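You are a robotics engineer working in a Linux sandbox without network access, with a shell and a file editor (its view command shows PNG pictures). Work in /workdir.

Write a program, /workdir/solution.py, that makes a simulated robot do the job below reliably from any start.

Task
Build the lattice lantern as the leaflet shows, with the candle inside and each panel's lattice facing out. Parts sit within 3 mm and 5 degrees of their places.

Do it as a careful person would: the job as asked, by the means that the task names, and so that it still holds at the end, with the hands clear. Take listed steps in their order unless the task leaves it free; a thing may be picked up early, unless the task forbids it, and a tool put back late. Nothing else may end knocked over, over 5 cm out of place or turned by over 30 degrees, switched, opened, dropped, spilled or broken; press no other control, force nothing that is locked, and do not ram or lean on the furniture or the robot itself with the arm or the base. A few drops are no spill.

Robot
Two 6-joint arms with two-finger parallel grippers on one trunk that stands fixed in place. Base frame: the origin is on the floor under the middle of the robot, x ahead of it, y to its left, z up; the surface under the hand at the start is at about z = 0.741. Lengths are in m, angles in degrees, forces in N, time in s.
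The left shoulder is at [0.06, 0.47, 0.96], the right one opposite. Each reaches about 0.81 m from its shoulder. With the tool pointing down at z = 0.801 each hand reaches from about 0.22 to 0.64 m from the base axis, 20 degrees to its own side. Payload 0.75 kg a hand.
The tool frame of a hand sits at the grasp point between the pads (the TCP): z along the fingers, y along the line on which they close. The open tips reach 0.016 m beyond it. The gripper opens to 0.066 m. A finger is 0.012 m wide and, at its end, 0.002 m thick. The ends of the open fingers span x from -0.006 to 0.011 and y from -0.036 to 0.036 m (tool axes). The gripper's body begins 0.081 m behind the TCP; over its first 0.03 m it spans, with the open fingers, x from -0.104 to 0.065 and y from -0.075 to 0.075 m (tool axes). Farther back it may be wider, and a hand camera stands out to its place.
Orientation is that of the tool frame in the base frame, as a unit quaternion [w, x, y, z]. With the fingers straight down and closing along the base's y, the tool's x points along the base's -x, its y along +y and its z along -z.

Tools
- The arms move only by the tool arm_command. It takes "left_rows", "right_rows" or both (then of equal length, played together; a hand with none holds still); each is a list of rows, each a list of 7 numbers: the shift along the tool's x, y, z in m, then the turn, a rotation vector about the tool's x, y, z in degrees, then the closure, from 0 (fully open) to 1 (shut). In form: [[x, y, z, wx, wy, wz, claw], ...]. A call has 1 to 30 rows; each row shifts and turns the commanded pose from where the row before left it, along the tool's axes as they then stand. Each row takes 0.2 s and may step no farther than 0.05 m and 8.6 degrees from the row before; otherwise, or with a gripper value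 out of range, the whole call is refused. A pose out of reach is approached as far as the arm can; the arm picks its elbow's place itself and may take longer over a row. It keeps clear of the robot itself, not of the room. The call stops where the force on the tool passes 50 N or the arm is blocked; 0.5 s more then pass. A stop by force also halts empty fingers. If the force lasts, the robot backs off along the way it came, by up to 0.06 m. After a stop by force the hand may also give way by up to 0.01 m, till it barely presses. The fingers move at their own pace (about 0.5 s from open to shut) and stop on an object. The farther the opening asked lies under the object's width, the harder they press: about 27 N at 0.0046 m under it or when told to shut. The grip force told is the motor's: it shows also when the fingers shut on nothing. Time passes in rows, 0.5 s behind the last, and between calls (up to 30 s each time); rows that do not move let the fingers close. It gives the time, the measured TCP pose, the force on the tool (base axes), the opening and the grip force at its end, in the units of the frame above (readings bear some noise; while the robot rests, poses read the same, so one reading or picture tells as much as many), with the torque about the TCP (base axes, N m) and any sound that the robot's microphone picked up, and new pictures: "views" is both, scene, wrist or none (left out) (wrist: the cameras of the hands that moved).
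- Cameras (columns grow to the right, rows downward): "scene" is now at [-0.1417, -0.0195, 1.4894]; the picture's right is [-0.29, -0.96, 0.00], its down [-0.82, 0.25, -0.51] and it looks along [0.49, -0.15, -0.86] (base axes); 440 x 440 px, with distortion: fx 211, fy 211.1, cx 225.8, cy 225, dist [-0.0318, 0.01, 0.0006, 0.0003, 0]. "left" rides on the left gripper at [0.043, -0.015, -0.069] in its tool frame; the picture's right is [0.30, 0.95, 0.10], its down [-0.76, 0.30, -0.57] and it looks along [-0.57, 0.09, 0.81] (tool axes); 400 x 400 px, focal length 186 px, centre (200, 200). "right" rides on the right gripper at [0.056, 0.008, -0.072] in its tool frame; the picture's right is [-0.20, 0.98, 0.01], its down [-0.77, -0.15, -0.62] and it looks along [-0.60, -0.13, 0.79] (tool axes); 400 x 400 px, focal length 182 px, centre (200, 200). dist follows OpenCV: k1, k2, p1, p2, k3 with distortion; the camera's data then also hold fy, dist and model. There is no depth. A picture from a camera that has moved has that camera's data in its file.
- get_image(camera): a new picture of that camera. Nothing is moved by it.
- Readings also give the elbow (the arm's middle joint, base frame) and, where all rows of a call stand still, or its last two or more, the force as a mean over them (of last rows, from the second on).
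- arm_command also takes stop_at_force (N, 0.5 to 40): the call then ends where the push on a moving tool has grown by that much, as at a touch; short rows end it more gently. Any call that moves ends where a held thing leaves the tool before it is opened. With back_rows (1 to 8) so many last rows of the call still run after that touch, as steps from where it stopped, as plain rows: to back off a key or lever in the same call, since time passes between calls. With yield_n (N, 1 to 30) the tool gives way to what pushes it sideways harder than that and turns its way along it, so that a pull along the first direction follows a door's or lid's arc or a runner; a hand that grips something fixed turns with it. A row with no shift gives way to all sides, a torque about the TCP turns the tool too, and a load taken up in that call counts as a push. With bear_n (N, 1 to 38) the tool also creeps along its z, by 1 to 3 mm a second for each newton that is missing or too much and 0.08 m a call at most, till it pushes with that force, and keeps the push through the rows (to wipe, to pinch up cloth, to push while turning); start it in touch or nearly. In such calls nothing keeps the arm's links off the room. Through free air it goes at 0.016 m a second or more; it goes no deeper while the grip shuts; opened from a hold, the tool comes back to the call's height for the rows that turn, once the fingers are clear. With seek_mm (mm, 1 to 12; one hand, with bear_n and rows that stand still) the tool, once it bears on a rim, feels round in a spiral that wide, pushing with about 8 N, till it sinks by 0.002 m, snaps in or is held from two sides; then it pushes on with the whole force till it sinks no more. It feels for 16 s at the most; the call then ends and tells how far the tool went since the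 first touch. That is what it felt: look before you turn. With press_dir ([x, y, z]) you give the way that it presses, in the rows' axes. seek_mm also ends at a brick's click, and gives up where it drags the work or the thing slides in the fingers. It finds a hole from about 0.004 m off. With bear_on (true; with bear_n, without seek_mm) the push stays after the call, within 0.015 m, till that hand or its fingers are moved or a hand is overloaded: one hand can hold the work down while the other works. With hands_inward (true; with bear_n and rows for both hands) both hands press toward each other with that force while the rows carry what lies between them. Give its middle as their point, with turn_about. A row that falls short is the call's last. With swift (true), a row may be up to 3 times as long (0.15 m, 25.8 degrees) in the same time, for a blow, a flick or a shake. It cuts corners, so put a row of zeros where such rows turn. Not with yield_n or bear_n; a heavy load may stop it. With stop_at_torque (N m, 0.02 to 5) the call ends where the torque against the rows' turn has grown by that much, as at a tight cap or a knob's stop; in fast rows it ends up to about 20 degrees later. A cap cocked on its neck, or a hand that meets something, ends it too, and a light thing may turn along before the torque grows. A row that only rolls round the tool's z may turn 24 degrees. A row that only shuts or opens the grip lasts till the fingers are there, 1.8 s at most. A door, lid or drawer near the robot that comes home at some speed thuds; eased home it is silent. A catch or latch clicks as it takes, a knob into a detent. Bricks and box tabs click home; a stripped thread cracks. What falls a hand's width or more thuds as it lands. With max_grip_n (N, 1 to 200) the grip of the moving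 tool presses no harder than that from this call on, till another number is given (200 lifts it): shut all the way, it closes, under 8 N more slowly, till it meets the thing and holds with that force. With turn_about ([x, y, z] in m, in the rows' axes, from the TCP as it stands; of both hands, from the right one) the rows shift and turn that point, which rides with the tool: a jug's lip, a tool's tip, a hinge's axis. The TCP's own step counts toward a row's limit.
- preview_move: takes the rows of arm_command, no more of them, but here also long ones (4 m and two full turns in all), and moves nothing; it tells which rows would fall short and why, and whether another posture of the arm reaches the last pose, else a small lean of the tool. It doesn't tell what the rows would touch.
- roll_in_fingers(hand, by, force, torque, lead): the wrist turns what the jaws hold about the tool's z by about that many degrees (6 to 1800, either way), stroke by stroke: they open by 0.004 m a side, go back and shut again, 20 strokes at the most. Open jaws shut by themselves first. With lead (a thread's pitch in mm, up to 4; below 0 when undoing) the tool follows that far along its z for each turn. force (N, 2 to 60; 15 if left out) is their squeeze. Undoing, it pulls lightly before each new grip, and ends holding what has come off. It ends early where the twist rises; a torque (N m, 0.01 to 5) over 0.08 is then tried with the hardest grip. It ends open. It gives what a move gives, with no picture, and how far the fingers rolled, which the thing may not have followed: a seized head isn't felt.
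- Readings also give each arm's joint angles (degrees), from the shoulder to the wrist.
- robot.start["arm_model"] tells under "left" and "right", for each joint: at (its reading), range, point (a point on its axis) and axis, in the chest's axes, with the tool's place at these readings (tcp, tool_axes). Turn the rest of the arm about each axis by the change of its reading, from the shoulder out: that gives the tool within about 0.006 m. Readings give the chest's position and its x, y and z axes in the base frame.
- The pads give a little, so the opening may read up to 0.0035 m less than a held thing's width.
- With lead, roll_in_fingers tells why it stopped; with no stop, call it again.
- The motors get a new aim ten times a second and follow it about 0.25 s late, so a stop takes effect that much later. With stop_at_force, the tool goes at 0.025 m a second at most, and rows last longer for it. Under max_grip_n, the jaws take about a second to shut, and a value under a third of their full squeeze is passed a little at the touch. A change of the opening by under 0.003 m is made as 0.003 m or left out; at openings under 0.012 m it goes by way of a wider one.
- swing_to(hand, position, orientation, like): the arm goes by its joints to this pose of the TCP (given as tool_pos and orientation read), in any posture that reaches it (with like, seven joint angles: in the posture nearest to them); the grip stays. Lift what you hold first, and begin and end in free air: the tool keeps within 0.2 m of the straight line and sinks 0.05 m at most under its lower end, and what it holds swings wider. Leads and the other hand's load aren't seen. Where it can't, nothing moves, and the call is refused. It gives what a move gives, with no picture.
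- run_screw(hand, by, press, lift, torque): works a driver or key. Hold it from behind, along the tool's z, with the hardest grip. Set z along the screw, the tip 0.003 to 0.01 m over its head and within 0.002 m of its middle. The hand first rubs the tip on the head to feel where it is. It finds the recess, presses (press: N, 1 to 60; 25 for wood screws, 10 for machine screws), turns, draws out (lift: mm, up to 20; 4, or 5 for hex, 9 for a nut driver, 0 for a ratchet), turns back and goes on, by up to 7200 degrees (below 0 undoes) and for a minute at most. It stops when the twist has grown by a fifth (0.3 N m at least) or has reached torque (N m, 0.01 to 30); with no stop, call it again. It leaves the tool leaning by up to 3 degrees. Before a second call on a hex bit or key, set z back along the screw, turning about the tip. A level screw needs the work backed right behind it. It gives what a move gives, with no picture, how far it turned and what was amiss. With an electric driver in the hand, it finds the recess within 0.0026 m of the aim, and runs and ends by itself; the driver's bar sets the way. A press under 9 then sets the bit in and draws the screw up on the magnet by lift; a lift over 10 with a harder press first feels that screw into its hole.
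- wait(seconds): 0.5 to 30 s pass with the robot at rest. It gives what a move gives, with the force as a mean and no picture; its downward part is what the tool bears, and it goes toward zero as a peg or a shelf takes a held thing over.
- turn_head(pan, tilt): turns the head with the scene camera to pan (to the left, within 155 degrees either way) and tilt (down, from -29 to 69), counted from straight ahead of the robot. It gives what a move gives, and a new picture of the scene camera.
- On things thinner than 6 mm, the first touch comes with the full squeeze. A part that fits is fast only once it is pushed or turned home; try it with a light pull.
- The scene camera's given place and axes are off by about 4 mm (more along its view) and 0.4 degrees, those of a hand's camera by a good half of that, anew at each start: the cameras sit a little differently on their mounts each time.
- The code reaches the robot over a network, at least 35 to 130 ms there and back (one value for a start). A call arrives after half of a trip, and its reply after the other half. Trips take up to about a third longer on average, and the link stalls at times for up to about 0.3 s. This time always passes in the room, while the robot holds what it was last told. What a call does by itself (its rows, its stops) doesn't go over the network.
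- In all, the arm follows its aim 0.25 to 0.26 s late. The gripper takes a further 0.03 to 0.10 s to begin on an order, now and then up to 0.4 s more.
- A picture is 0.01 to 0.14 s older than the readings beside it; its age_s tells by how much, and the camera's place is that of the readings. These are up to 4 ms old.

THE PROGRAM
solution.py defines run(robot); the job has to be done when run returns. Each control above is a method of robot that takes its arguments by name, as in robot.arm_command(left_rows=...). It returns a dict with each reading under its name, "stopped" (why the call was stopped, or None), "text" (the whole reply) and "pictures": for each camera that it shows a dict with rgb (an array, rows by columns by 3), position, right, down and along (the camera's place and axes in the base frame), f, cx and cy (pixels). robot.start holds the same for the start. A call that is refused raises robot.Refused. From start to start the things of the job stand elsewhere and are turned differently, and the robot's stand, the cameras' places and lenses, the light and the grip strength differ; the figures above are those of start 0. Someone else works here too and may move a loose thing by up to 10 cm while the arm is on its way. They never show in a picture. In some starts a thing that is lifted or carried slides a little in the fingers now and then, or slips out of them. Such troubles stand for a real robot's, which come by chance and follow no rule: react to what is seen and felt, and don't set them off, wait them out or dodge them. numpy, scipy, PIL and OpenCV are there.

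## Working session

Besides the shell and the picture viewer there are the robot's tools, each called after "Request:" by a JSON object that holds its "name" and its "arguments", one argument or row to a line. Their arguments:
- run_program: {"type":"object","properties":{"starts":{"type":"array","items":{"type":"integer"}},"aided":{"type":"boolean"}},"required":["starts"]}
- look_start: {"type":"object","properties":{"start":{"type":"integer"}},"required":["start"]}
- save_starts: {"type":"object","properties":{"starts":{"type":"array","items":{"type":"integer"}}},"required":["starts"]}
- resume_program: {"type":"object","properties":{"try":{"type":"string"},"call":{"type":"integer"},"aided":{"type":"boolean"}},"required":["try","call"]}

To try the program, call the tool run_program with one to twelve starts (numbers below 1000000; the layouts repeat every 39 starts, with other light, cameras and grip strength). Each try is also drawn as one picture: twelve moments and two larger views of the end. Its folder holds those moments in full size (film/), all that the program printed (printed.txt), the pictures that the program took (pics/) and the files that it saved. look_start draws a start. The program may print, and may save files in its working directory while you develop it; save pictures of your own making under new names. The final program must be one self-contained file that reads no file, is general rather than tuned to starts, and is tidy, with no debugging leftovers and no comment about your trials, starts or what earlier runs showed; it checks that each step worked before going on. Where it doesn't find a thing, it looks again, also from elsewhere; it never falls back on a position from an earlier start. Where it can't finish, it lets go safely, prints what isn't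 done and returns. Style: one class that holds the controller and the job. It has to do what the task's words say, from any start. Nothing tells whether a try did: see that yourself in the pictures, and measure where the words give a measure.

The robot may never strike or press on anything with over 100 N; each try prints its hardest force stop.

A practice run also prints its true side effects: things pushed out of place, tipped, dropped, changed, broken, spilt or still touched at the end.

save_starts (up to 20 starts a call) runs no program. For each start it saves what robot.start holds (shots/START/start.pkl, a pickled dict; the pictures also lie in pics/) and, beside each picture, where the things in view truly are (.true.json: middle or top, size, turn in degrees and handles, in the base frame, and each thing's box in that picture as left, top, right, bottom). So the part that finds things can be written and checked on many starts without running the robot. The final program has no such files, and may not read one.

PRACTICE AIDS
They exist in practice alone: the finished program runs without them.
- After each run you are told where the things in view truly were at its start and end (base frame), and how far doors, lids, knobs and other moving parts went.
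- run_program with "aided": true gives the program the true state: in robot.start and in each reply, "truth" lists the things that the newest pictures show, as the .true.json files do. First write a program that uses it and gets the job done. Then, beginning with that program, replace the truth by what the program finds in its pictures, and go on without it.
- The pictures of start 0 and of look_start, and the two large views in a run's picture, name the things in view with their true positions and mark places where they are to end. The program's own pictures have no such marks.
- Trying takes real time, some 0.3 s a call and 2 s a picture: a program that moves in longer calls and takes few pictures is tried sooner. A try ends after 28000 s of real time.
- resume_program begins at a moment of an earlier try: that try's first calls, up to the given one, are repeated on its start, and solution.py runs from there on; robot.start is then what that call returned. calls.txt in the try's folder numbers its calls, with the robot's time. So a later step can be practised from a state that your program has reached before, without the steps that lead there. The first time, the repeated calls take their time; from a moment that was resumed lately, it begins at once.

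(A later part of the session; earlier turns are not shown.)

```bash
cd /workdir; cat src/b_see.py
```

```text
class LanternBuilder:
    """Controls both arms and builds the lantern."""

    def __init__(self, robot):
        self.robot = robot
        self.random = np.random.default_rng(0)
        self.table, self.scale = 0.741, 1.0
        self.covariance = np.diag([0.008, 0.05]) ** 2
        self.parts = []
        self.arms = [self.new_arm(name) for name in SIDE]
        self.head = Record(name="scene", mount=camera_pose(robot.start["pictures"]["scene"]))
        self.stands = self.list_parts()
        self.base = self.stands[0]
        self.room, self.shared, self.surveyed, self.slides = None, {}, False, 0
        self.read(robot.start)

    # ------------------------------------------------------------------------ the estimate

    def new_states(self, deviations):
        """Adds unknowns to the filter and returns their indices."""
        first = len(self.covariance)
        self.covariance = np.pad(self.covariance, (0, len(deviations)))
        states = np.arange(first, len(self.covariance))
        self.doubt(states, deviations)
        return states

    def doubt(self, states, deviations, afresh=False):
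        """Adds uncertainty to some unknowns, or sets it afresh."""
        if afresh:
            self.covariance[states] = 0
            self.covariance[:, states] = 0
        self.covariance[states, states] += deviations ** 2

    def new_arm(self, name):
        start, shoulder = self.robot.start, shift(0.06, 0.47 * SIDE[name], 0.96)
        return Record(
            name=name, shoulder=shoulder, joints=None, aim=None, slack=np.zeros(6), closure=0.0,
            opening=FULL_OPENING, part=None,
            stand=shoulder, stand_states=self.new_states(spread(4, (0.5, 0.5, 0))),
            offsets=np.zeros(6), offset_states=self.new_states(np.array([1, 1, 1, 2.5, 2, 2]) * DEG),
            mount=inverse(self.told_tool(name, start)) @ camera_pose(start["pictures"][name]),
            mount_states=self.new_states(spread((1.5, 1.5, 4), 0.45)),
            jitter=np.zeros(6), jitter_states=self.new_states(np.zeros(6)))

    def new_part(self, kind, parent=None, local=None, deviations=np.zeros(6)):
        """A part's local pose counts from the hand that holds it, its parent, or else the table."""
        name = f"{kind} {len(self.all_of(kind)) + 1}"
        part = Record(name=name, kind=kind, parent=parent, arm=None, local=local, home=local, seat=None,
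                      fitted=False, fallen=False, states=self.new_states(deviations), sightings=0, misses=0,
                      facing=np.zeros(2), last_seen=None, decoys=[], watched_from=[])
        self.parts.append(part)
        return part

    def list_parts(self):
        """Enters all that the job needs, and gives the things on which others stand."""
        base, rack, holder = (self.new_part(kind) for kind in ("base", "rack", "holder"))
        for slot in RACK_SLOTS:
            self.new_part("panel", rack, shift(0, slot * MM, 10 * MM), PLAY["rack"])
        for x, y in CORNERS:
            self.new_part("post", holder, shift(35 * x * MM, 35 * y * MM, 16 * MM), PLAY["holder"])
        for kind in ("candle", "rail", "rail", "handle"):
            self.new_part(kind)
        return base, rack, holder

    def all_of(self, kind):
        return [part for part in self.parts if part.kind == kind]

    def family(self, part):
        return [part] + [child for child in self.parts if child.parent is part]

    def located(self):
        return [part for part in self.parts if (part.parent or part).local is not None]

    def other(self, arm):
        return self.arms[arm is self.arms[0]]

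    def tool(self, arm, joints=None):
        """True pose of the tool at the present joint readings, or at the given ones."""
        return arm.stand @ links((arm.joints if joints is None else joints) + arm.offsets)[-1]

    def solve(self, arm, tools):
        """Joint readings at which the tool truly has these poses."""
        return solve_links(inverse(arm.stand) @ tools) - arm.offsets

    def eye(self, camera):
        if camera is self.head:
            return camera.mount
        return self.tool(camera) @ camera.mount @ twist(camera.jitter)

    def pose(self, part):
        if part.arm:
            return self.tool(part.arm) @ part.local
        return (self.pose(part.parent) if part.parent else shift(z=self.table)) @ part.local

    def is_read(self, part):
        """Tells whether it is known which way the part's grooves or lattice face."""
        return part.kind not in FACES or all(part.facing[axis] >= 1 for axis in FACES[part.kind][3])

    def shape(self, part):
        return SHAPES["unseen post" if part.kind == "post" and not part.sightings else part.kind]

    def hulls(self, part):
        return SHAPES[part.kind].hulls * self.scale

    def middle(self, part):
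        return apply(self.pose(part), self.hulls(part)[0]).mean(0)

    def tool_motion(self, arm):
        """How the tool moves in the room with each unknown."""
        motion = np.zeros((6, len(self.covariance)))
        motion[:, arm.stand_states] = adjoint(arm.stand)
        motion[:, arm.offset_states] = joint_twists(arm.stand @ links(arm.joints + arm.offsets))
        return motion

    def part_motion(self, part):
        """How a part moves in the room with each unknown."""
        pose = self.pose(part)
        if part.arm:
            motion = self.tool_motion(part.arm)
        elif part.parent:
            motion = self.part_motion(part.parent)
            motion[:3, 1] += (pose - self.pose(part.parent))[:3, 3]
        else:
            motion = np.zeros((6, len(self.covariance)))
            motion[Z, 0] = 1
        motion[:, part.states] = adjoint(pose)
        return motion

    def seen_motion(self, part, arm):
        """How a part moves and grows before a hand's camera with each unknown, in the part's axes."""
        motion = self.tool_motion(arm)
        motion[:, arm.mount_states] = motion[:, arm.jitter_states] = adjoint(self.eye(arm))
        motion = adjoint(inverse(self.pose(part))) @ (self.part_motion(part) - motion)
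        return np.vstack([motion, np.arange(len(self.covariance)) == 1])

    def correct(self, change):
        """Applies a step of the filter to all that it estimates."""
        self.table += change[0]
        self.scale *= 1 + change[1]
        for arm in self.arms:
            arm.stand = arm.stand @ twist(change[arm.stand_states])
            arm.offsets = arm.offsets + change[arm.offset_states]
            arm.mount = arm.mount @ twist(change[arm.mount_states])
            arm.jitter = arm.jitter + change[arm.jitter_states]
        for part in self.parts:
            if part.local is not None:
                part.local = part.local @ twist(change[part.states])
            if part.parent:
                part.local[:3, 3] *= 1 + change[1]

    # ------------------------------------------------------------------------ tracking

    def screens(self):
        """Poses and boxes of the parts, which can block a view."""
        return [(self.pose(part), self.shape(part).boxes * self.scale) for part in self.located()]

    def picture(self, camera, shot):
        """A developed picture that knows from where it was taken and where the hands were."""
        picture = develop(shot)
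        if camera is self.head:
            camera.mount = camera_pose(shot)
        picture.camera, picture.eye = camera, self.eye(camera)
        picture.hands = [(self.tool(arm), hand_boxes(arm.opening)[:-1 if arm is camera else None])
                         for arm in self.arms]
        return picture

    def in_view(self, picture, points):
        """Tells which points of the room the picture shows."""
        eye = picture.eye
        shown = in_frame(picture, project(picture, apply(inverse(eye), points)))
        for pose, boxes in picture.hands + self.screens():
            if shown.any():
                shown[shown] = ~hidden(points[shown], eye[:3, 3], pose, boxes)
        return shown

    def edges_of(self, part, frame):
        """A part's edges at their true size, with its pose in the wanted axes given as frame."""
        edges = self.shape(part).edges.copy()
        edges[:, :12] = (edges[:, :12].reshape(-1, 3) @ frame[:3, :3].T).reshape(-1, 12)
        edges[:, :3] = edges[:, :3] * self.scale + frame[:3, 3]
        return edges

    def sight(self, picture, members):
        """The picture, the first member's pose before its camera, and the members' edge points that show."""
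        pose = self.pose(members[0])
        edges = np.vstack([self.edges_of(member, inverse(pose) @ self.pose(member)) for member in members])
        view = inverse(picture.eye) @ pose
        sight = inverse(view)[:3, 3] - edges[:, :3]
        pixels, along = trace(picture, view, edges)
        facing = np.maximum((sight * edges[:, 6:9]).sum(1), (sight * edges[:, 9:12]).sum(1)) > 0
        spaced = np.diff(np.cumsum(length(along).clip(0, 1.5)) // 1.5, prepend=0) > 0
        edges = edges[facing & spaced & (length(along) > 0.15) & in_frame(picture, pixels)]
        return picture, view, edges[self.in_view(picture, apply(pose, edges[:, :3]))]

    def align(self, sights, prior):
        """Searches the prior's range for the twist and growth that lay a part's edges on the pictures'.

        Each sight is a picture, the part's pose before its camera, and the edges that show in it.
        Gives the step and its score.
        """
        values, vectors = np.linalg.eigh(prior)
        basis = (vectors * np.sqrt(values.clip(0))).T
        sights = [(picture, view, balanced(edges)) for picture, view, edges in sights]
        reach = max(length(length(trace(picture, view @ grown(basis), edges)[0]
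                                  - trace(picture, view, edges)[0]).mean(1)) for picture, view, edges in sights)
        best, count = np.zeros((1, 7)), int(np.clip(60 * reach ** 2, 150, 5000))
        for width in 1.3 * 0.65 ** np.arange(2 + int(3.5 * np.log(reach + 1))):
            draws = np.vstack([best, np.resize(best, (count, 7)) + self.random.normal(0, width, (count, 7))])
            poses = grown(draws @ basis)
            scores = np.average([edge_match(picture, view @ poses, edges) for picture, view, edges in sights], 0,
                                [len(edges) for _, _, edges in sights]) - 0.002 * (draws ** 2).sum(1)
            best, count = draws[np.argsort(-scores)[:count // 30]], max(150, count * 2 // 3)
        return best[0] @ basis, scores.max()

    def fit_edges(self, picture, view, edges, prior, step):
        """Refines a twist on the picture's edges; gives its information and the share of edges found."""
        view = view @ grown(step)
        pixels, along = trace(picture, view, edges)
        normals = along[:, ::-1] * [-1, 1] / length(along)[:, None]
        offsets, strengths = edge_peaks(picture, pixels, normals)
        points, numbers = apply(view, edges[:, :3]), edges[:, 12].astype(int)
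        slope = np.c_[normals, -(normals * points[:, :2]).sum(1) / points[:, 2]] * picture.focal / points[:, 2:]
        slope = slope @ view[:3, :3]
        jacobian = np.c_[slope, np.cross(edges[:, :3], slope), (slope * edges[:, :3]).sum(1)]
        offsets = offsets + (jacobian @ step)[:, None]
        first, second = cKDTree(pixels).query_pairs(3.0, output_type="ndarray").T
        twins = (numbers[first] != numbers[second]) & (abs((normals[first] * normals[second]).sum(1)) > 0.9)
        bias = np.full(len(edges), 0.15)
        bias[np.r_[first[twins], second[twins]]] = 0.6
        variance = 0.3 ** 2 + np.bincount(numbers)[numbers] * bias ** 2
        rows = np.arange(len(edges))
        for width in (1.6, 1.3, 1.0, 0.8, 0.7, 0.7):
            errors = offsets - (jacobian @ step)[:, None]
            votes = strengths * np.exp(-0.5 * (errors / width) ** 2)
            nearest = votes.argmax(1)
            weighted = jacobian.T * votes[rows, nearest] / variance
            information, pull = weighted @ jacobian, weighted @ offsets[rows, nearest]
            force = np.linalg.solve(np.eye(7) + information @ prior, pull)
            step = prior @ force
        return Record(information=information, pull=pull, surprise=force @ step,
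                      support=np.average((votes[rows, nearest] / 0.4).clip(0, 1), weights=1 / bias))

    def track(self, picture, part):
        """Measures one part in the picture that a hand's camera has just taken, and updates the estimate."""
        _, view, edges = sight = self.sight(picture, [part])
        if len(edges) < 15:
            return
        motion = self.seen_motion(part, picture.camera)
        prior = motion @ self.covariance @ motion.T
        step, family = np.zeros(7), self.family(part)
        if np.sqrt(np.trace(prior[:3, :3])) * picture.focal > length(view[:3, 3]):
            step, _ = self.align([self.sight(picture, family) if family[1:] else sight], prior)
            edges = edges[in_frame(picture, trace(picture, view @ twist(step), edges)[0])]
        fit = self.fit_edges(picture, view, edges, prior, step) if len(edges) >= 15 else None
        if not fit or fit.support < 0.55 or fit.surprise > 40:
            part.misses += len(edges) > 25
            return
        gain = self.covariance @ motion.T @ np.linalg.inv(np.eye(7) + fit.information @ prior)
        self.covariance -= gain @ fit.information @ motion @ self.covariance
        self.covariance = (self.covariance + self.covariance.T) / 2
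        self.correct(gain @ fit.pull)
        picture.eye = self.eye(picture.camera)
        part.sightings, part.misses, part.last_seen = part.sightings + 1, 0, self.middle(part)[:2]

    def read_faces(self, picture, part):
        """Weighs which faces are dark in the middle (groove, lattice), and turns the model to suit."""
        depth, inner, border, axes = FACES[part.kind]
        heights, across = combinations(np.linspace(0.3, 0.82, 10) * self.hulls(part).max(),
                                       np.r_[-border, np.linspace(-inner, inner, 5), border] * self.scale * MM)
        patch = np.column_stack([np.full(len(across), (depth + 0.3) * self.scale * MM), across, heights])
        for axis, side in itertools.product(axes, (1, -1)):
            view = inverse(picture.eye) @ self.pose(part) @ QUARTERS[axis + 1 - side]
            toward = inverse(view)[:3, 3] - patch.mean(0)
            pixels = project(picture, apply(view, patch)).reshape(10, 7, 2)
            rows = self.in_view(picture, apply(picture.eye @ view, patch)).reshape(10, 7).all(1)
            rows &= length(pixels[:, 0] - pixels[:, -1]) > 8
            if rows.sum() >= 3 and toward[X] > max(0.4 * abs(toward[Y]), 0.2 * length(toward)):
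                light = lookup(picture.colour[..., 1], pixels)[rows]
                darker = np.median(light[:, [0, -1]].min(1) - light[:, 1:-1].mean(1))
                part.facing[axis] += side * np.clip((darker - 0.2) * 4, -0.7, 0.7)
        x, y = part.facing < 0
        quarters = 2 * y if part.kind == "panel" else [[0, 3], [1, 2]][int(x)][int(y)]
        part.facing = np.roll(abs(part.facing), quarters)
        self.reframe(part, QUARTERS[quarters])

    def reframe(self, part, change):
        """Moves a part's own axes, and its uncertainty with them."""
        part.local = part.local @ change
        self.covariance[part.states] = adjoint(inverse(change)) @ self.covariance[part.states]
        self.covariance[:, part.states] = self.covariance[:, part.states] @ adjoint(inverse(change)).T

    def refit(self, part, pictures, prior, turns=QUARTERS[:1]):
        """Seeks a part's pose anew in several pictures at once, near each of some turns; gives the score."""
        prior, start, best, found = np.pad(prior, (0, 1)), part.local, 0, part.local
        members = self.family(part) if len(turns) > 1 else [part]
        part.sightings += 1
        for guess in turns:
            part.local = start @ guess
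            sights = [sight for sight in (self.sight(picture, members) for picture in pictures) if len(sight[2]) > 8]
            if sights:
                step, score = self.align(sights, prior)
                if score > best:
                    best, found = score, part.local @ twist(step)
        part.local = found if best > CONVINCING else start
        self.doubt(part.states, np.minimum(np.sqrt(np.diag(prior)[:6]), spread(0.8, 1)), afresh=True)
        return best

    def observe(self, arm, shot, leave=()):
        """Updates the estimate from a picture of this hand's camera, leaving some parts out."""
        arm.jitter = np.zeros(6)
        self.doubt(arm.jitter_states, spread(0.2, 0.05), afresh=True)
        self.doubt(arm.stand_states, spread(0.07, 0))
        picture = self.picture(arm, shot)
        roots = [part for part in self.located() if not part.parent]
        for root in sorted(roots, key=lambda part: -len(self.sight(picture, [part])[2])):
            for part in self.family(root):
                if part not in leave and (part.kind != "post" or part.sightings):
                    self.track(picture, part)
        return picture

    # ------------------------------------------------------------------------ searching

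    def table_map(self, picture, image, height=0.0):
        """An image's values over the grid of the table top."""
        points = np.dstack([*np.meshgrid(GRID_X, GRID_Y, indexing="ij"), np.full(GRID, self.table + height)])
        return lookup(image, project(picture, apply(inverse(picture.eye), points)))

    def segment(self, picture):
        """Colours against the table's, how much each pixel looks like the table, and where known parts show."""
        shown = self.table_map(picture, picture.colour)[20:80, 50:-60].reshape(-1, 3)
        shown = shown[shown[:, 1] > 4]
        if len(shown) < 100:
            shown = picture.colour.reshape(-1, 3)
        colour = picture.colour - np.median(shown[shown[:, 0] <= np.percentile(shown[:, 0], 40)], 0)
        bare = np.exp(-0.5 * (colour[..., 0] ** 2 + colour[..., 2] ** 2) / 0.12 ** 2)
        sure = bare ** 8 * (abs(colour[..., 1]) < 0.7)
        colour[..., 1] -= cv2.blur(sure * colour[..., 1], (101, 101)) / (cv2.blur(sure, (101, 101)) + 0.01)
        bare *= np.clip(2.5 - colour[..., 1] / 0.2, 0, 1)
        known, view = np.zeros(bare.shape, np.uint8), inverse(picture.eye)
        for part in self.located():
            for bounds in self.hulls(part):
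                corners = project(picture, apply(view @ self.pose(part), box_points(bounds, 1)))
                cv2.fillConvexPoly(known, cv2.convexHull(corners.round().astype(np.int32)), 1)
        return colour, bare, cv2.dilate(known, np.ones((5, 5))).astype(np.float32)

    def detect(self, picture, part, rest=np.eye(4)):
        """Searches a picture for a lost part, with all it carries, that rests on the table in this way.

        Gives the best score, and the local pose and the growth that belong to it.
        """
        colour, bare, known = self.segment(picture)
        ground, family = np.maximum(bare, 0.7 * known), self.family(part)
        unlike = np.min([length((colour[..., :2] - np.float32(COLOURS[kind])) / np.float32([0.16, 0.5]))
                         for kind in {member.kind for member in family}], 0)
        likeness = np.exp(-0.5 * unlike ** 2) * (1 - bare) * (1 - known)
        frames = [member.local if member.parent else np.eye(4) for member in family]
        edges = np.vstack([self.edges_of(member, rest @ frame) for member, frame in zip(family, frames)])
        core = thinned(edges[:, :3] - 3 * MM * (edges[:, 6:9] + edges[:, 9:12]), 70)
        upper = thinned(edges[np.minimum(edges[:, 8], edges[:, 11]) > -0.5], 110)
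        corners = apply(rest, box_points(self.hulls(part)[0], 1))
        rim = box_points(np.array([corners.min(0) - 0.017, corners.max(0) + 0.017]), 0.025)
        rim = rim[rim[:, Z] == np.unique(rim[:, Z])[1]]
        view = inverse(picture.eye) @ shift(z=self.table)

        def colour_match(places):
            away = 0 if part.last_seen is None else length(places[:, :2, 3] - part.last_seen) / 0.3
            return (lookup(likeness, project(picture, apply(view @ places, core))).mean(1) / (1 + away ** 4)
                    * lookup(ground, project(picture, apply(view @ places, rim))).mean(1))

        likely = cv2.blur(self.table_map(picture, likeness, corners[:, Z].mean()), (3, 3))
        for x, y in part.decoys:
            likely[np.hypot(GRID_X[:, None] - x, GRID_Y - y) < 0.035] = 0
        spots = np.argwhere(likely[:120:2, ::2] > 0.15) * 2
        best = (0, None, 0)
        if not len(spots):
            return best
        index, yaws = combinations(np.arange(len(spots)), np.arange(0, 360 if family[5:] else 180, 7.5) * DEG)
        places = shift(GRID_X[spots[index, 0]], GRID_Y[spots[index, 1]]) @ turn(Z, yaws)
        scores = np.hstack([colour_match(chunk) for chunk in np.array_split(places, len(places) // 4000 + 1)])
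        places = places[np.argsort(-scores)[:2500]]
        scores = colour_match(places) * (0.3 + edge_match(picture, view @ places, upper))
        prior = np.diag([*spread((7, 7, 0), (0, 0, 5)) ** 2, self.covariance[1, 1]])
        prior[:6, :6] = adjoint(inverse(rest)) @ prior[:6, :6] @ adjoint(inverse(rest)).T
        for _ in range(8):
            place = places[scores.argmax()]
            scores[length(between(place, places) / spread(16, 12)) < 1] = -1
            part.local = place @ rest
            sight = self.sight(picture, family)
            part.local = None
            if len(sight[2]) > 12:
                step, score = self.align([sight], prior)
                score *= colour_match(place @ rest @ grown(step[None]) @ inverse(rest))[0]
                if score > best[0]:
                    best = (score, place @ rest @ twist(step), step[6])
        return best

    # ------------------------------------------------------------------------ readings

    @staticmethod
    def told_tool(name, reply):
        pose = shift(*reply[f"{name}_tool_pos"])
        pose[:3, :3] = Rotation.from_quat(np.roll(reply[f"{name}_orientation"], -1)).as_matrix()
        return pose

    def read(self, reply):
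        """Takes over a reply's readings; the tool's pose sharpens the rounded joint angles."""
        for arm in self.arms:
            mirror = -SIDE[arm.name]
            joints = np.delete(reply[f"{arm.name}_joint angles"], 2) * [mirror, 1, 1, mirror, 1, mirror] * DEG
            frames = arm.shoulder @ links(joints)
            weights = np.array([8, 8, 8, 1, 1, 1])
            jacobian = weights[:, None] * joint_twists(inverse(frames[-1]) @ frames)
            error = weights * between(frames[-1], self.told_tool(arm.name, reply))
            arm.joints = joints + np.linalg.solve(jacobian.T @ jacobian + np.eye(6), jacobian.T @ error)
            arm.opening = reply[f"{arm.name}_width"]
```

```bash
cd /workdir; cat src/c_move.py
```

```text
    # ------------------------------------------------------------------------ moving

    def follow(self, arm, path, pace=0.03):
        """Moves on from the last aim through joint readings, taking up each joint's dead band where it turns back."""
        commands = [arm.aim + SAG + arm.slack]
        for joints in path:
            change = joints - arm.aim
            arm.slack = np.where(abs(change) > 0.015 * DEG, np.sign(change) * FRICTION, arm.slack)
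            for command in (arm.aim + SAG + arm.slack, joints + SAG + arm.slack):
                tools = links(np.linspace(commands[-1], command, 9))[-1]
                steps = between(tools[:-1], tools[1:]).reshape(8, 2, 3)
                count = int(np.ceil(8 * (length(steps) / [pace, 7 * DEG]).max() - 1e-6))
                commands.extend(np.linspace(commands[-1], command, count + 1)[1:])
            arm.aim = joints
        tools = links(np.array(commands + 3 * commands[-1:]))[-1]
        self.send(arm, between(tools[:-1], tools[1:]))

    def send(self, arm, steps):
        rows = np.column_stack([steps[:, :3], steps[:, 3:] / DEG, np.full(len(steps), arm.closure)]).tolist()
        for first in range(0, len(rows), 30):
            reply = self.robot.arm_command(**{f"{arm.name}_rows": rows[first:first + 30]})
            self.read(reply)
            if reply["stopped"]:
                arm.aim, arm.slack = arm.joints, -SAG
                raise RuntimeError(f"the {arm.name} arm was stopped: {reply['stopped']}")

    def set_opening(self, arm, opening):
        closure = float(np.clip(1 - opening / FULL_OPENING, 0, 1))
        if closure != arm.closure:
            arm.closure = closure
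            self.send(arm, np.zeros((5, 6)))

    def glide(self, arm, tools, pace=0.012, catch_up=0.75):
        """Moves the tool in straight lines through these poses, making up this share of what it has lagged.

        Without catching up, the push stays bounded while the tool touches something.
        """
        arm.aim = arm.aim + catch_up * (arm.joints - arm.aim)
        last, path = self.tool(arm, arm.aim), []
        for tool in np.reshape(tools, (-1, 4, 4)):
            step = between(last, tool)
            shares = np.linspace(0, 1, int(length(step[:3]) / pace) + 2)[1:, None]
            path.extend(self.solve(arm, last @ twist(shares * step)))
            last = tool
        if abs(np.diff([arm.joints] + path, axis=0)).max() > 40 * DEG:
            raise RuntimeError(f"the {arm.name} arm cannot follow a straight line here")
        self.follow(arm, np.clip(path, LOWEST - 4 * DEG, HIGHEST + 3 * DEG), pace * 1.5)

    def settle(self, arm, tool, point, tolerance):
        """Corrects the tool's pose till a point of the room that rides with it is near enough, or it is blocked."""
        riding, lag = apply(inverse(tool), point[None]), 0
        for attempt in range(12):
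            self.glide(arm, tool)
            error = apply(self.tool(arm), riding)[0] - point
            lag += error * (attempt > 0)
            if length(error * [1, 1, 0.6]) < tolerance * 1.12 ** attempt or length(lag) > 0.012:
                return

    def obstacles(self, arm=None, skip=()):
        """Boxes that an arm must keep clear of: the resting parts, the trunk and the other arm."""
        boxes = [(self.pose(part), bounds) for part in self.located() for bounds in self.hulls(part)
                 if part not in skip and (not part.arm or arm and part.arm is not arm)]
        if arm:
            boxes += self.arm_boxes(self.other(arm), self.other(arm).joints)
        return boxes + [(shift(), TRUNK)]

    def arm_boxes(self, arm, joints):
        frames, span = arm.stand @ links(joints + arm.offsets), arm.opening / MM
        hand = HAND_BOXES + [box(60, 58 + span, -81, -20), box(38, 38 + span, -20, 16)]
        return [(frames[-1], bounds) for bounds in hand] + [(frames[3], box(380, 90, -45, 45, x=150))]

    @staticmethod
    def on_map(values, points):
        """Values of a map of the table top under these points."""
        cells = (points[..., 1::-1] - [GRID_Y[0], GRID_X[0]]) / CELL
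        return lookup(values, cells.clip(0, np.array(GRID[::-1]) - 1))

    def room_gaps(self, centres, radii):
        """Least distance of each set of balls from the table and the foreign things on it."""
        low, tall = np.moveaxis(self.on_map(self.room.distances, centres), -1, 0)
        height = centres[..., Z] - self.table
        low, tall = np.maximum(low, height - 0.08), np.maximum(tall + 0.25 * height, height - 0.31)
        return (np.minimum(height, np.minimum(low, tall)) - radii).min(-1)

    def clearance(self, arm, joints, hand, obstacles, load=None):
        """Least distance of the forearm, the hand and its load from everything, for each posture."""
        frames = [arm.stand @ frame for frame in links(joints + arm.offsets)]
        centres, radii = hand
        if load:
            carried = apply(load.local, np.vstack([box_points(bounds, 0.025) for bounds in self.hulls(load)]))
            centres, radii = np.vstack([centres, carried]), np.r_[radii, np.zeros(len(carried))]
        forearm = np.linspace(0.1, FOREARM, 5)[:, None] * [1, 0, 0]
        centres = np.concatenate([apply(frames[-1], centres), apply(frames[3], forearm)], -2)
        radii = np.r_[radii, np.full(len(forearm), 0.045)]
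        return np.minimum(gaps(centres, radii, obstacles), self.room_gaps(centres, radii))

    def travel(self, arm, goal):
        """Brings the arm to a posture by the shortest of some ways that keeps clear of everything."""
        start, home, up = arm.joints, self.parked(arm), np.array([0, -DEG, 0, 0, 0, 0])
        if abs(goal - start).max() < 0.5 * DEG:
            return
        ways = [[]] + [[start + up * a, goal + up * b] for a, b in itertools.product((2, 8, 16, 28), repeat=2)]
        ways += [[start + up * rise, home, goal + up * rise] for rise in (0, 10, 25)]
        ways += [[end + up * 12 + self.random.normal(0, 12 * DEG, 6) for end in (start, goal)] for _ in range(60)]
        hand, obstacles, best, worst = hand_balls(arm.opening), self.obstacles(arm), None, -np.inf
        for way in ways:
            corners = [start, *(np.clip(via, LOWEST, HIGHEST) for via in way), goal]
            path = np.vstack([np.linspace(a, b, int(abs((b - a) * [3, 3, 2, 1, 1.5, 1]).max() / (5 * DEG)) + 2)
                              for a, b in zip(corners, corners[1:])])
            gap, tips = self.clearance(arm, path, hand, obstacles, arm.part), self.tool(arm, path)[:, :3, 3]
            needed = np.minimum(*(gap[end] - 3 * MM + 0.15 * length(tips - tips[end]) for end in (0, -1)))
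            spare = (gap - needed.clip(None, 0.025)).min()
            if spare > worst:
                best, worst = corners[1:], spare
            if spare >= 0:
                break
        if worst < -0.012:
            raise RuntimeError(f"the {arm.name} arm finds no free way")
        arm.aim = arm.joints
        self.follow(arm, best)

    def parked(self, arm):
        return solve_links(shift(0.3, -0.05 * SIDE[arm.name], 0.12) @ DOWN)

    def park(self, arm):
        if abs(arm.joints - self.parked(arm)).max() > 4 * DEG:
            self.travel(arm, self.parked(arm))

    # ------------------------------------------------------------------------ looking

    def look(self, arm, leave=()):
        reply = self.robot.get_image(camera=arm.name)
        return self.observe(arm, reply["pictures"][arm.name], leave)

    def aim_camera(self, arm, points, distance, earlier=(), postures=(), keep_out=()):
        """Brings a free hand's camera to where it sees these points well.

        It avoids the directions of earlier pictures, earlier postures, and extra boxes.
        """
        target = points.mean(0)
        headings, tilts, rolls, factors = combinations(np.arange(0, 360, 20) * DEG, np.array([15, 32, 48, 62, 76]) * DEG,
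                                                       np.arange(0, 360, 45) * DEG, [1, 1.25, 1.6, 2.1, 2.8])
        eyes = shift(*target) @ turn(Z, headings) @ turn(Y, tilts) @ DOWN @ turn(Z, rolls) @ shift(z=-distance * factors)
        joints = self.solve(arm, eyes @ turn(Y, 17 * DEG) @ shift(*-arm.mount[:3, 3]))
        costs = 0.3 * strain(joints) + 4 * np.log(factors) + (tilts / DEG - 42) ** 2 / 900 + 0.1 * length(joints - arm.joints)
        for picture in earlier:
            toward = (target - picture.eye[:3, 3]) / length(target - picture.eye[:3, 3])
            costs += 3 * np.exp(-(length(eyes[:, :3, Z] - toward) / 0.7) ** 2)
        for posture in postures:
            costs += 3 * np.exp(-length((joints - posture) * [2, 2, 2, 1.5, 1.5, 0.7]) ** 2 / 2)
        order, obstacles, best = np.argsort(costs)[:np.isfinite(costs).sum()], self.obstacles(arm) + list(keep_out), []
        for first in range(0, len(order), 250):
            batch = order[first:first + 250]
            best.extend(batch[self.clearance(arm, joints[batch], hand_balls(FULL_OPENING), obstacles) > 0.02])
            if len(best) > 120:
                break
        if not best:
            raise RuntimeError(f"the {arm.name} hand finds no place to look from")
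        other = self.other(arm)
        starts, ends = np.tile(points, (len(best), 1)), np.repeat(eyes[best, :3, 3], len(points), 0)
        blocked = np.any([hidden(starts, ends, pose, boxes)
                          for pose, boxes in self.screens() + [(self.tool(other), hand_boxes(other.opening))]], 0)
        self.travel(arm, joints[best[np.argmin(costs[best] + 8 * blocked.reshape(len(best), -1).mean(1))]])
        self.set_opening(arm, FULL_OPENING)

    def outline(self, parts, most=60):
        """Some points of the room along the edges of these parts."""
        return thinned(np.vstack([self.edges_of(part, self.pose(part))[:, :3] for part in parts]), most)

    def nearest_arm(self, point):
        return min(self.arms, key=lambda arm: length(point - arm.shoulder[:3, 3]))

    def look_from_head(self):
        """Raises the hands clear of whatever may stand near them, parks them and takes the scene picture."""
        for arm in sorted(self.arms, key=lambda arm: -self.tool(arm)[Z, 3]):
            rise = self.table + 0.26 - self.tool(arm)[Z, 3]
            if rise > 0:
                self.travel(arm, self.solve(arm, shift(z=rise) @ self.tool(arm)).clip(LOWEST, HIGHEST))
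            self.park(arm)
        return self.picture(self.head, self.robot.get_image(camera="scene")["pictures"]["scene"])

    def map_room(self, picture):
        """Maps the table top, the low foreign things on it and the leaflets that stand behind them."""
        colour, bare, known = self.segment(picture)
        bare = self.table_map(picture, bare) > 0.6
        known = cv2.dilate(self.table_map(picture, known), np.ones((5, 5))) > 0
        top = cv2.erode(hulls_of(bare, 2000), np.ones((5, 5)))
        foreign = ~bare & ~known
        tall = hulls_of(foreign & (self.table_map(picture, colour)[..., 1] > 0.25) & (GRID_X[:, None] > 0.57), 300)
        low = cv2.morphologyEx(foreign * top, cv2.MORPH_OPEN, np.ones((5, 5)))
        self.room = Record(distances=np.dstack([distance_from(low), distance_from(tall)]),
                           free=distance_from(1 - top * (1 - low) * (1 - tall)))

    # ------------------------------------------------------------------------ planning

    def jaws(self, kind):
        """Opening with which the fingers pass over this kind of part."""
        return min((HANDLING[kind].width * self.scale + HANDLING[kind].spare) * MM, FULL_OPENING)

    def mouth(self, kind):
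        """Height over its seat at which this kind of part first meets the lantern."""
        return HANDLING[kind].ledges[0] * MM * self.scale

    def lift(self, part):
        """How far a part is raised when it is picked."""
        return self.mouth(part.kind) + HOVER if part.parent is self.base else LIFT

    def grasps(self, part):
        """A part's grasps and their costs; of a held part, the nearest one gives way to the true one."""
        tools, costs = grasps(part.kind, self.scale)
        if part.arm:
            tools[nearest(inverse(part.local), tools)] = inverse(part.local)
        return tools, costs

    def access(self, part, poses, rise, obstacles=None, skew=0.0):
        """Cost, by pose, arm and grasp, of holding a part there, of raising it and of drawing the hand back."""
        tools, costs = self.grasps(part)
        hand = hand_balls(self.jaws(part.kind), FINE if rise else 0.03)
        tools, table = poses[:, None] @ tools, []
        if skew:
            tools, costs = skewed(tools, skew, self.jaws(part.kind)), costs + abs(skew) / (3 * DEG)
        for arm in self.arms:
            joints = self.solve(arm, np.array([tools, tools @ shift(z=-STAND_OFF), shift(z=rise) @ tools]))
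            cost = costs + strain(joints).max(0)
            cost[np.ptp(joints, axis=0).max(-1) > 90 * DEG] = np.inf
            for index, possible in enumerate(np.isfinite(cost)):
                if obstacles and possible.any():
                    gap = np.minimum(*(self.clearance(arm, stage[index, possible], hand, obstacles) for stage in joints[:2]))
                    cost[index, possible] += np.where(gap > MM, 2 * (1 - gap / (6 * MM)).clip(0), np.inf)
            table.append(cost)
        return np.stack(table, 1)

    def sharing(self, kind):
        """Cost, for each pair of grasps, of both hands holding the part at once."""
        if kind not in self.shared:
            tools, opening = grasps(kind, self.scale)[0], self.jaws(kind)
            centres, radii = hand_balls(opening)
            balls = apply(tools, centres)
            gap = np.array([[(length(first[:, None] - second) - radii - radii[:, None]).min() if apart else 0
                             for second, apart in zip(balls, length(balls.mean(1) - first.mean(0)) > 0.09)]
                            for first in balls])
            self.shared[kind] = np.where(gap > 0.022, 0.04 / gap.clip(0.01), np.inf)
        return self.shared[kind]

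    def passes(self, part):
        """Cost, for each pair of a left and a right grasp, of handing a part over, and the best pose for it."""
        others = self.obstacles(skip=[part])
        in_air = 0.3 * self.access(part, MEETINGS, 0, others)
        in_air[gaps(apply(MEETINGS, box_points(self.hulls(part)[-1], 0.02)), np.zeros(1), others) < 0.02] = np.inf
        pairs = in_air[:, 0, :, None] + in_air[:, 1, None, :]
        return pairs.min(0) + self.sharing(part.kind) + PASSING, pairs.argmin(0)

    def routes(self, part, seats):
        """Cheapest way to bring a part to each seat, passing it between the hands as needed.

        A route has a cost, the pose on the base, the skew of the first grasp, and legs: an arm, a grasp,
        and the pose in the air at which that arm takes the part over (None for the first).
        """
        tools, rise, others = self.grasps(part)[0], self.mouth(part.kind) + HOVER, self.obstacles(skip=[part])
        if part.arm:
            held = np.full((1, 2, len(tools)), np.inf)
            held[0, self.arms.index(part.arm), nearest(inverse(part.local), tools)] = 0
        else:
            held = 0.5 * np.vstack([self.access(part, self.pose(part)[None], self.lift(part), others, skew)
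                                    for skew in SKEWS[:1 if part.parent else None]])
        stages, givers, routes = [held.min(0)], [], []
        for seat in seats:
            goals = self.pose(self.base) @ seat
            at_goals = self.access(part, goals, rise, others)
            if part.kind == "panel":
                at_goals = np.minimum(at_goals, self.access(part, goals @ shift(z=SLIDE), rise - SLIDE, others) + 3)
            if part.kind != "candle" and not givers and (stages[0] + at_goals).min() > held.min() + at_goals.min() + PASSING:
                pairs, meetings = self.passes(part)
                for _ in range(5):
                    totals = np.array([stages[-1][1] + pairs, stages[-1][0] + pairs.T])
                    stages.append(totals.min(-1))
                    givers.append(totals.argmin(-1))
            totals = np.array(stages)[:, None] + at_goals
            stage, goal, hand, grasp = np.unravel_index(totals.argmin(), totals.shape)
            legs = []
            for giver in givers[:stage][::-1]:
                given = giver[hand, grasp]
                legs.append((self.arms[hand], tools[grasp], MEETINGS[meetings[(given, grasp) if hand else (grasp, given)]]))
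                hand, grasp = 1 - hand, given
            legs.append((self.arms[hand], tools[grasp], None))
            routes.append(Record(part=part, cost=totals.min(), seat=seat[goal], legs=legs[::-1],
                                 skew=SKEWS[held[:, hand, grasp].argmin()]))
        return routes

    def next_route(self, parts):
        """Pairs like parts with the free seats at the least cost, and gives the hardest of these routes."""
        seats = self.seats(parts[0].kind)
        routes = [self.routes(part, seats) for part in parts]
        costs = np.array([[route.cost for route in row] for row in routes]).clip(0, 100)
        costs[costs.min(1) == 100] += 3 * costs.min(0)
        chosen = [routes[row][column] for row, column in zip(*linear_sum_assignment(costs))]
        return max((route for route in chosen if route.cost < 100), key=lambda route: route.cost, default=None)

    def seats(self, kind):
        """The free seats for this kind of part: for each, the poses on the base that fill it."""
        if kind == "candle":
            seats = (shift(z=17) @ turn(Z, np.arange(12) * 30 * DEG))[None]
        elif kind == "post":
            seats = QUARTERS[:, None] @ shift(-PITCH, -PITCH, 10)
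        elif kind == "panel":
            seats = QUARTERS[:, None] @ shift(0, PITCH, 22)
        elif kind == "rail":
            seats = QUARTERS[:, None] @ shift(0, PITCH, 132) @ QUARTERS[::2]
        else:
            seats = QUARTERS[:2, None] @ shift(z=136) @ QUARTERS[::2]
        seats[..., :3, 3] *= MM * self.scale
        for part in self.parts:
            if part.fitted and part.kind == kind:
                seats = seats[length(seats[:, 0, :3, 3] - part.local[:3, 3]) > 0.02]
            if part.fitted and part.kind == "rail" and kind in ("rail", "handle"):
                seats = seats[(abs(seats[:, 0, :3, X] @ part.local[:3, X]) > 0.7) == (kind == "rail")]
        return seats

    def margin(self, part, poses):
        """Distance of a part, at poses on the table, from other things and from the table's edge."""
        points = apply(poses, box_points(self.hulls(part)[0], 0.03))
        return np.minimum(gaps(points, np.zeros(1), self.obstacles(skip=self.family(part))),
                          self.on_map(self.room.free, points).min(-1) + 0.01)

    def effort(self, stand, poses):
        """How hard the hands would find the base's seats, or the rack's panels, with it at each pose."""
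        if stand is self.base:
            work = [(self.all_of(kind)[-1], seat[0], self.mouth(kind) + HOVER)
                    for kind in ("candle", "post", "panel") for seat in self.seats(kind)]
        else:
            work = [(part, part.local, LIFT) for part in self.family(stand)[1:]]
        total = 0
        for part, local, rise in work:
            far = [arm is not self.nearest_arm(self.middle(part)) for arm in self.arms]
            passing = np.multiply(far, 30 if part.kind == "candle" else PASSING)
            costs = self.access(part, poses @ local, rise).min(-1)
            total += (costs + 0.2 * costs ** 2 + passing).min(-1).clip(0, 40)
        return total

    def better_place(self, stand):
        """A free place to which the base or the rack can slide, and where work is much easier: arm, grasp, pose."""
        reach, swing = (0.2, 45 * DEG) if stand is self.base else (0.036, 23 * DEG)
        steps, pose = np.linspace(-reach, reach, 21 if stand is self.base else 7), self.pose(stand)
        x, y, yaws = combinations(steps, steps, np.linspace(-swing, swing, 7))
        places = (shift(x, y, self.table) @ stand.home @ turn(Z, yaws))[np.hypot(x, y) < 1.06 * reach]
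        least = min(self.margin(stand, pose[None])[0] - MM, 0.012)
        for share in np.linspace(1, 0.1, 10):
            places = places[self.margin(stand, pose @ twist(share * between(pose, places))) > least]
            if not len(places):
                return None
        places = thinned(places[np.argsort(length(places[:, :2, 3] - HANDY_PLACE))[:350]], 120)
        moves = between(pose, places)
        gains = (self.effort(stand, pose[None]) - self.effort(stand, places) - 20 * length(moves[:, :3])
                 - length(moves[:, 3:]) - 100 * (0.04 - self.margin(stand, places)))
        others = self.obstacles(skip=[stand])
        for index in np.argsort(-gains)[:min(20, (gains > WORTH_SLIDING).sum())]:
            costs = self.access(stand, pose @ twist(np.linspace(0, moves[index], 4)), FINE, others).sum(0)
            if costs.min() < 30:
                costs += [[20 * bool(arm.part)] for arm in self.arms]
                hand, grasp = np.unravel_index(costs.argmin(), costs.shape)
                return self.arms[hand], self.grasps(stand)[0][grasp], places[index]
        return None
```

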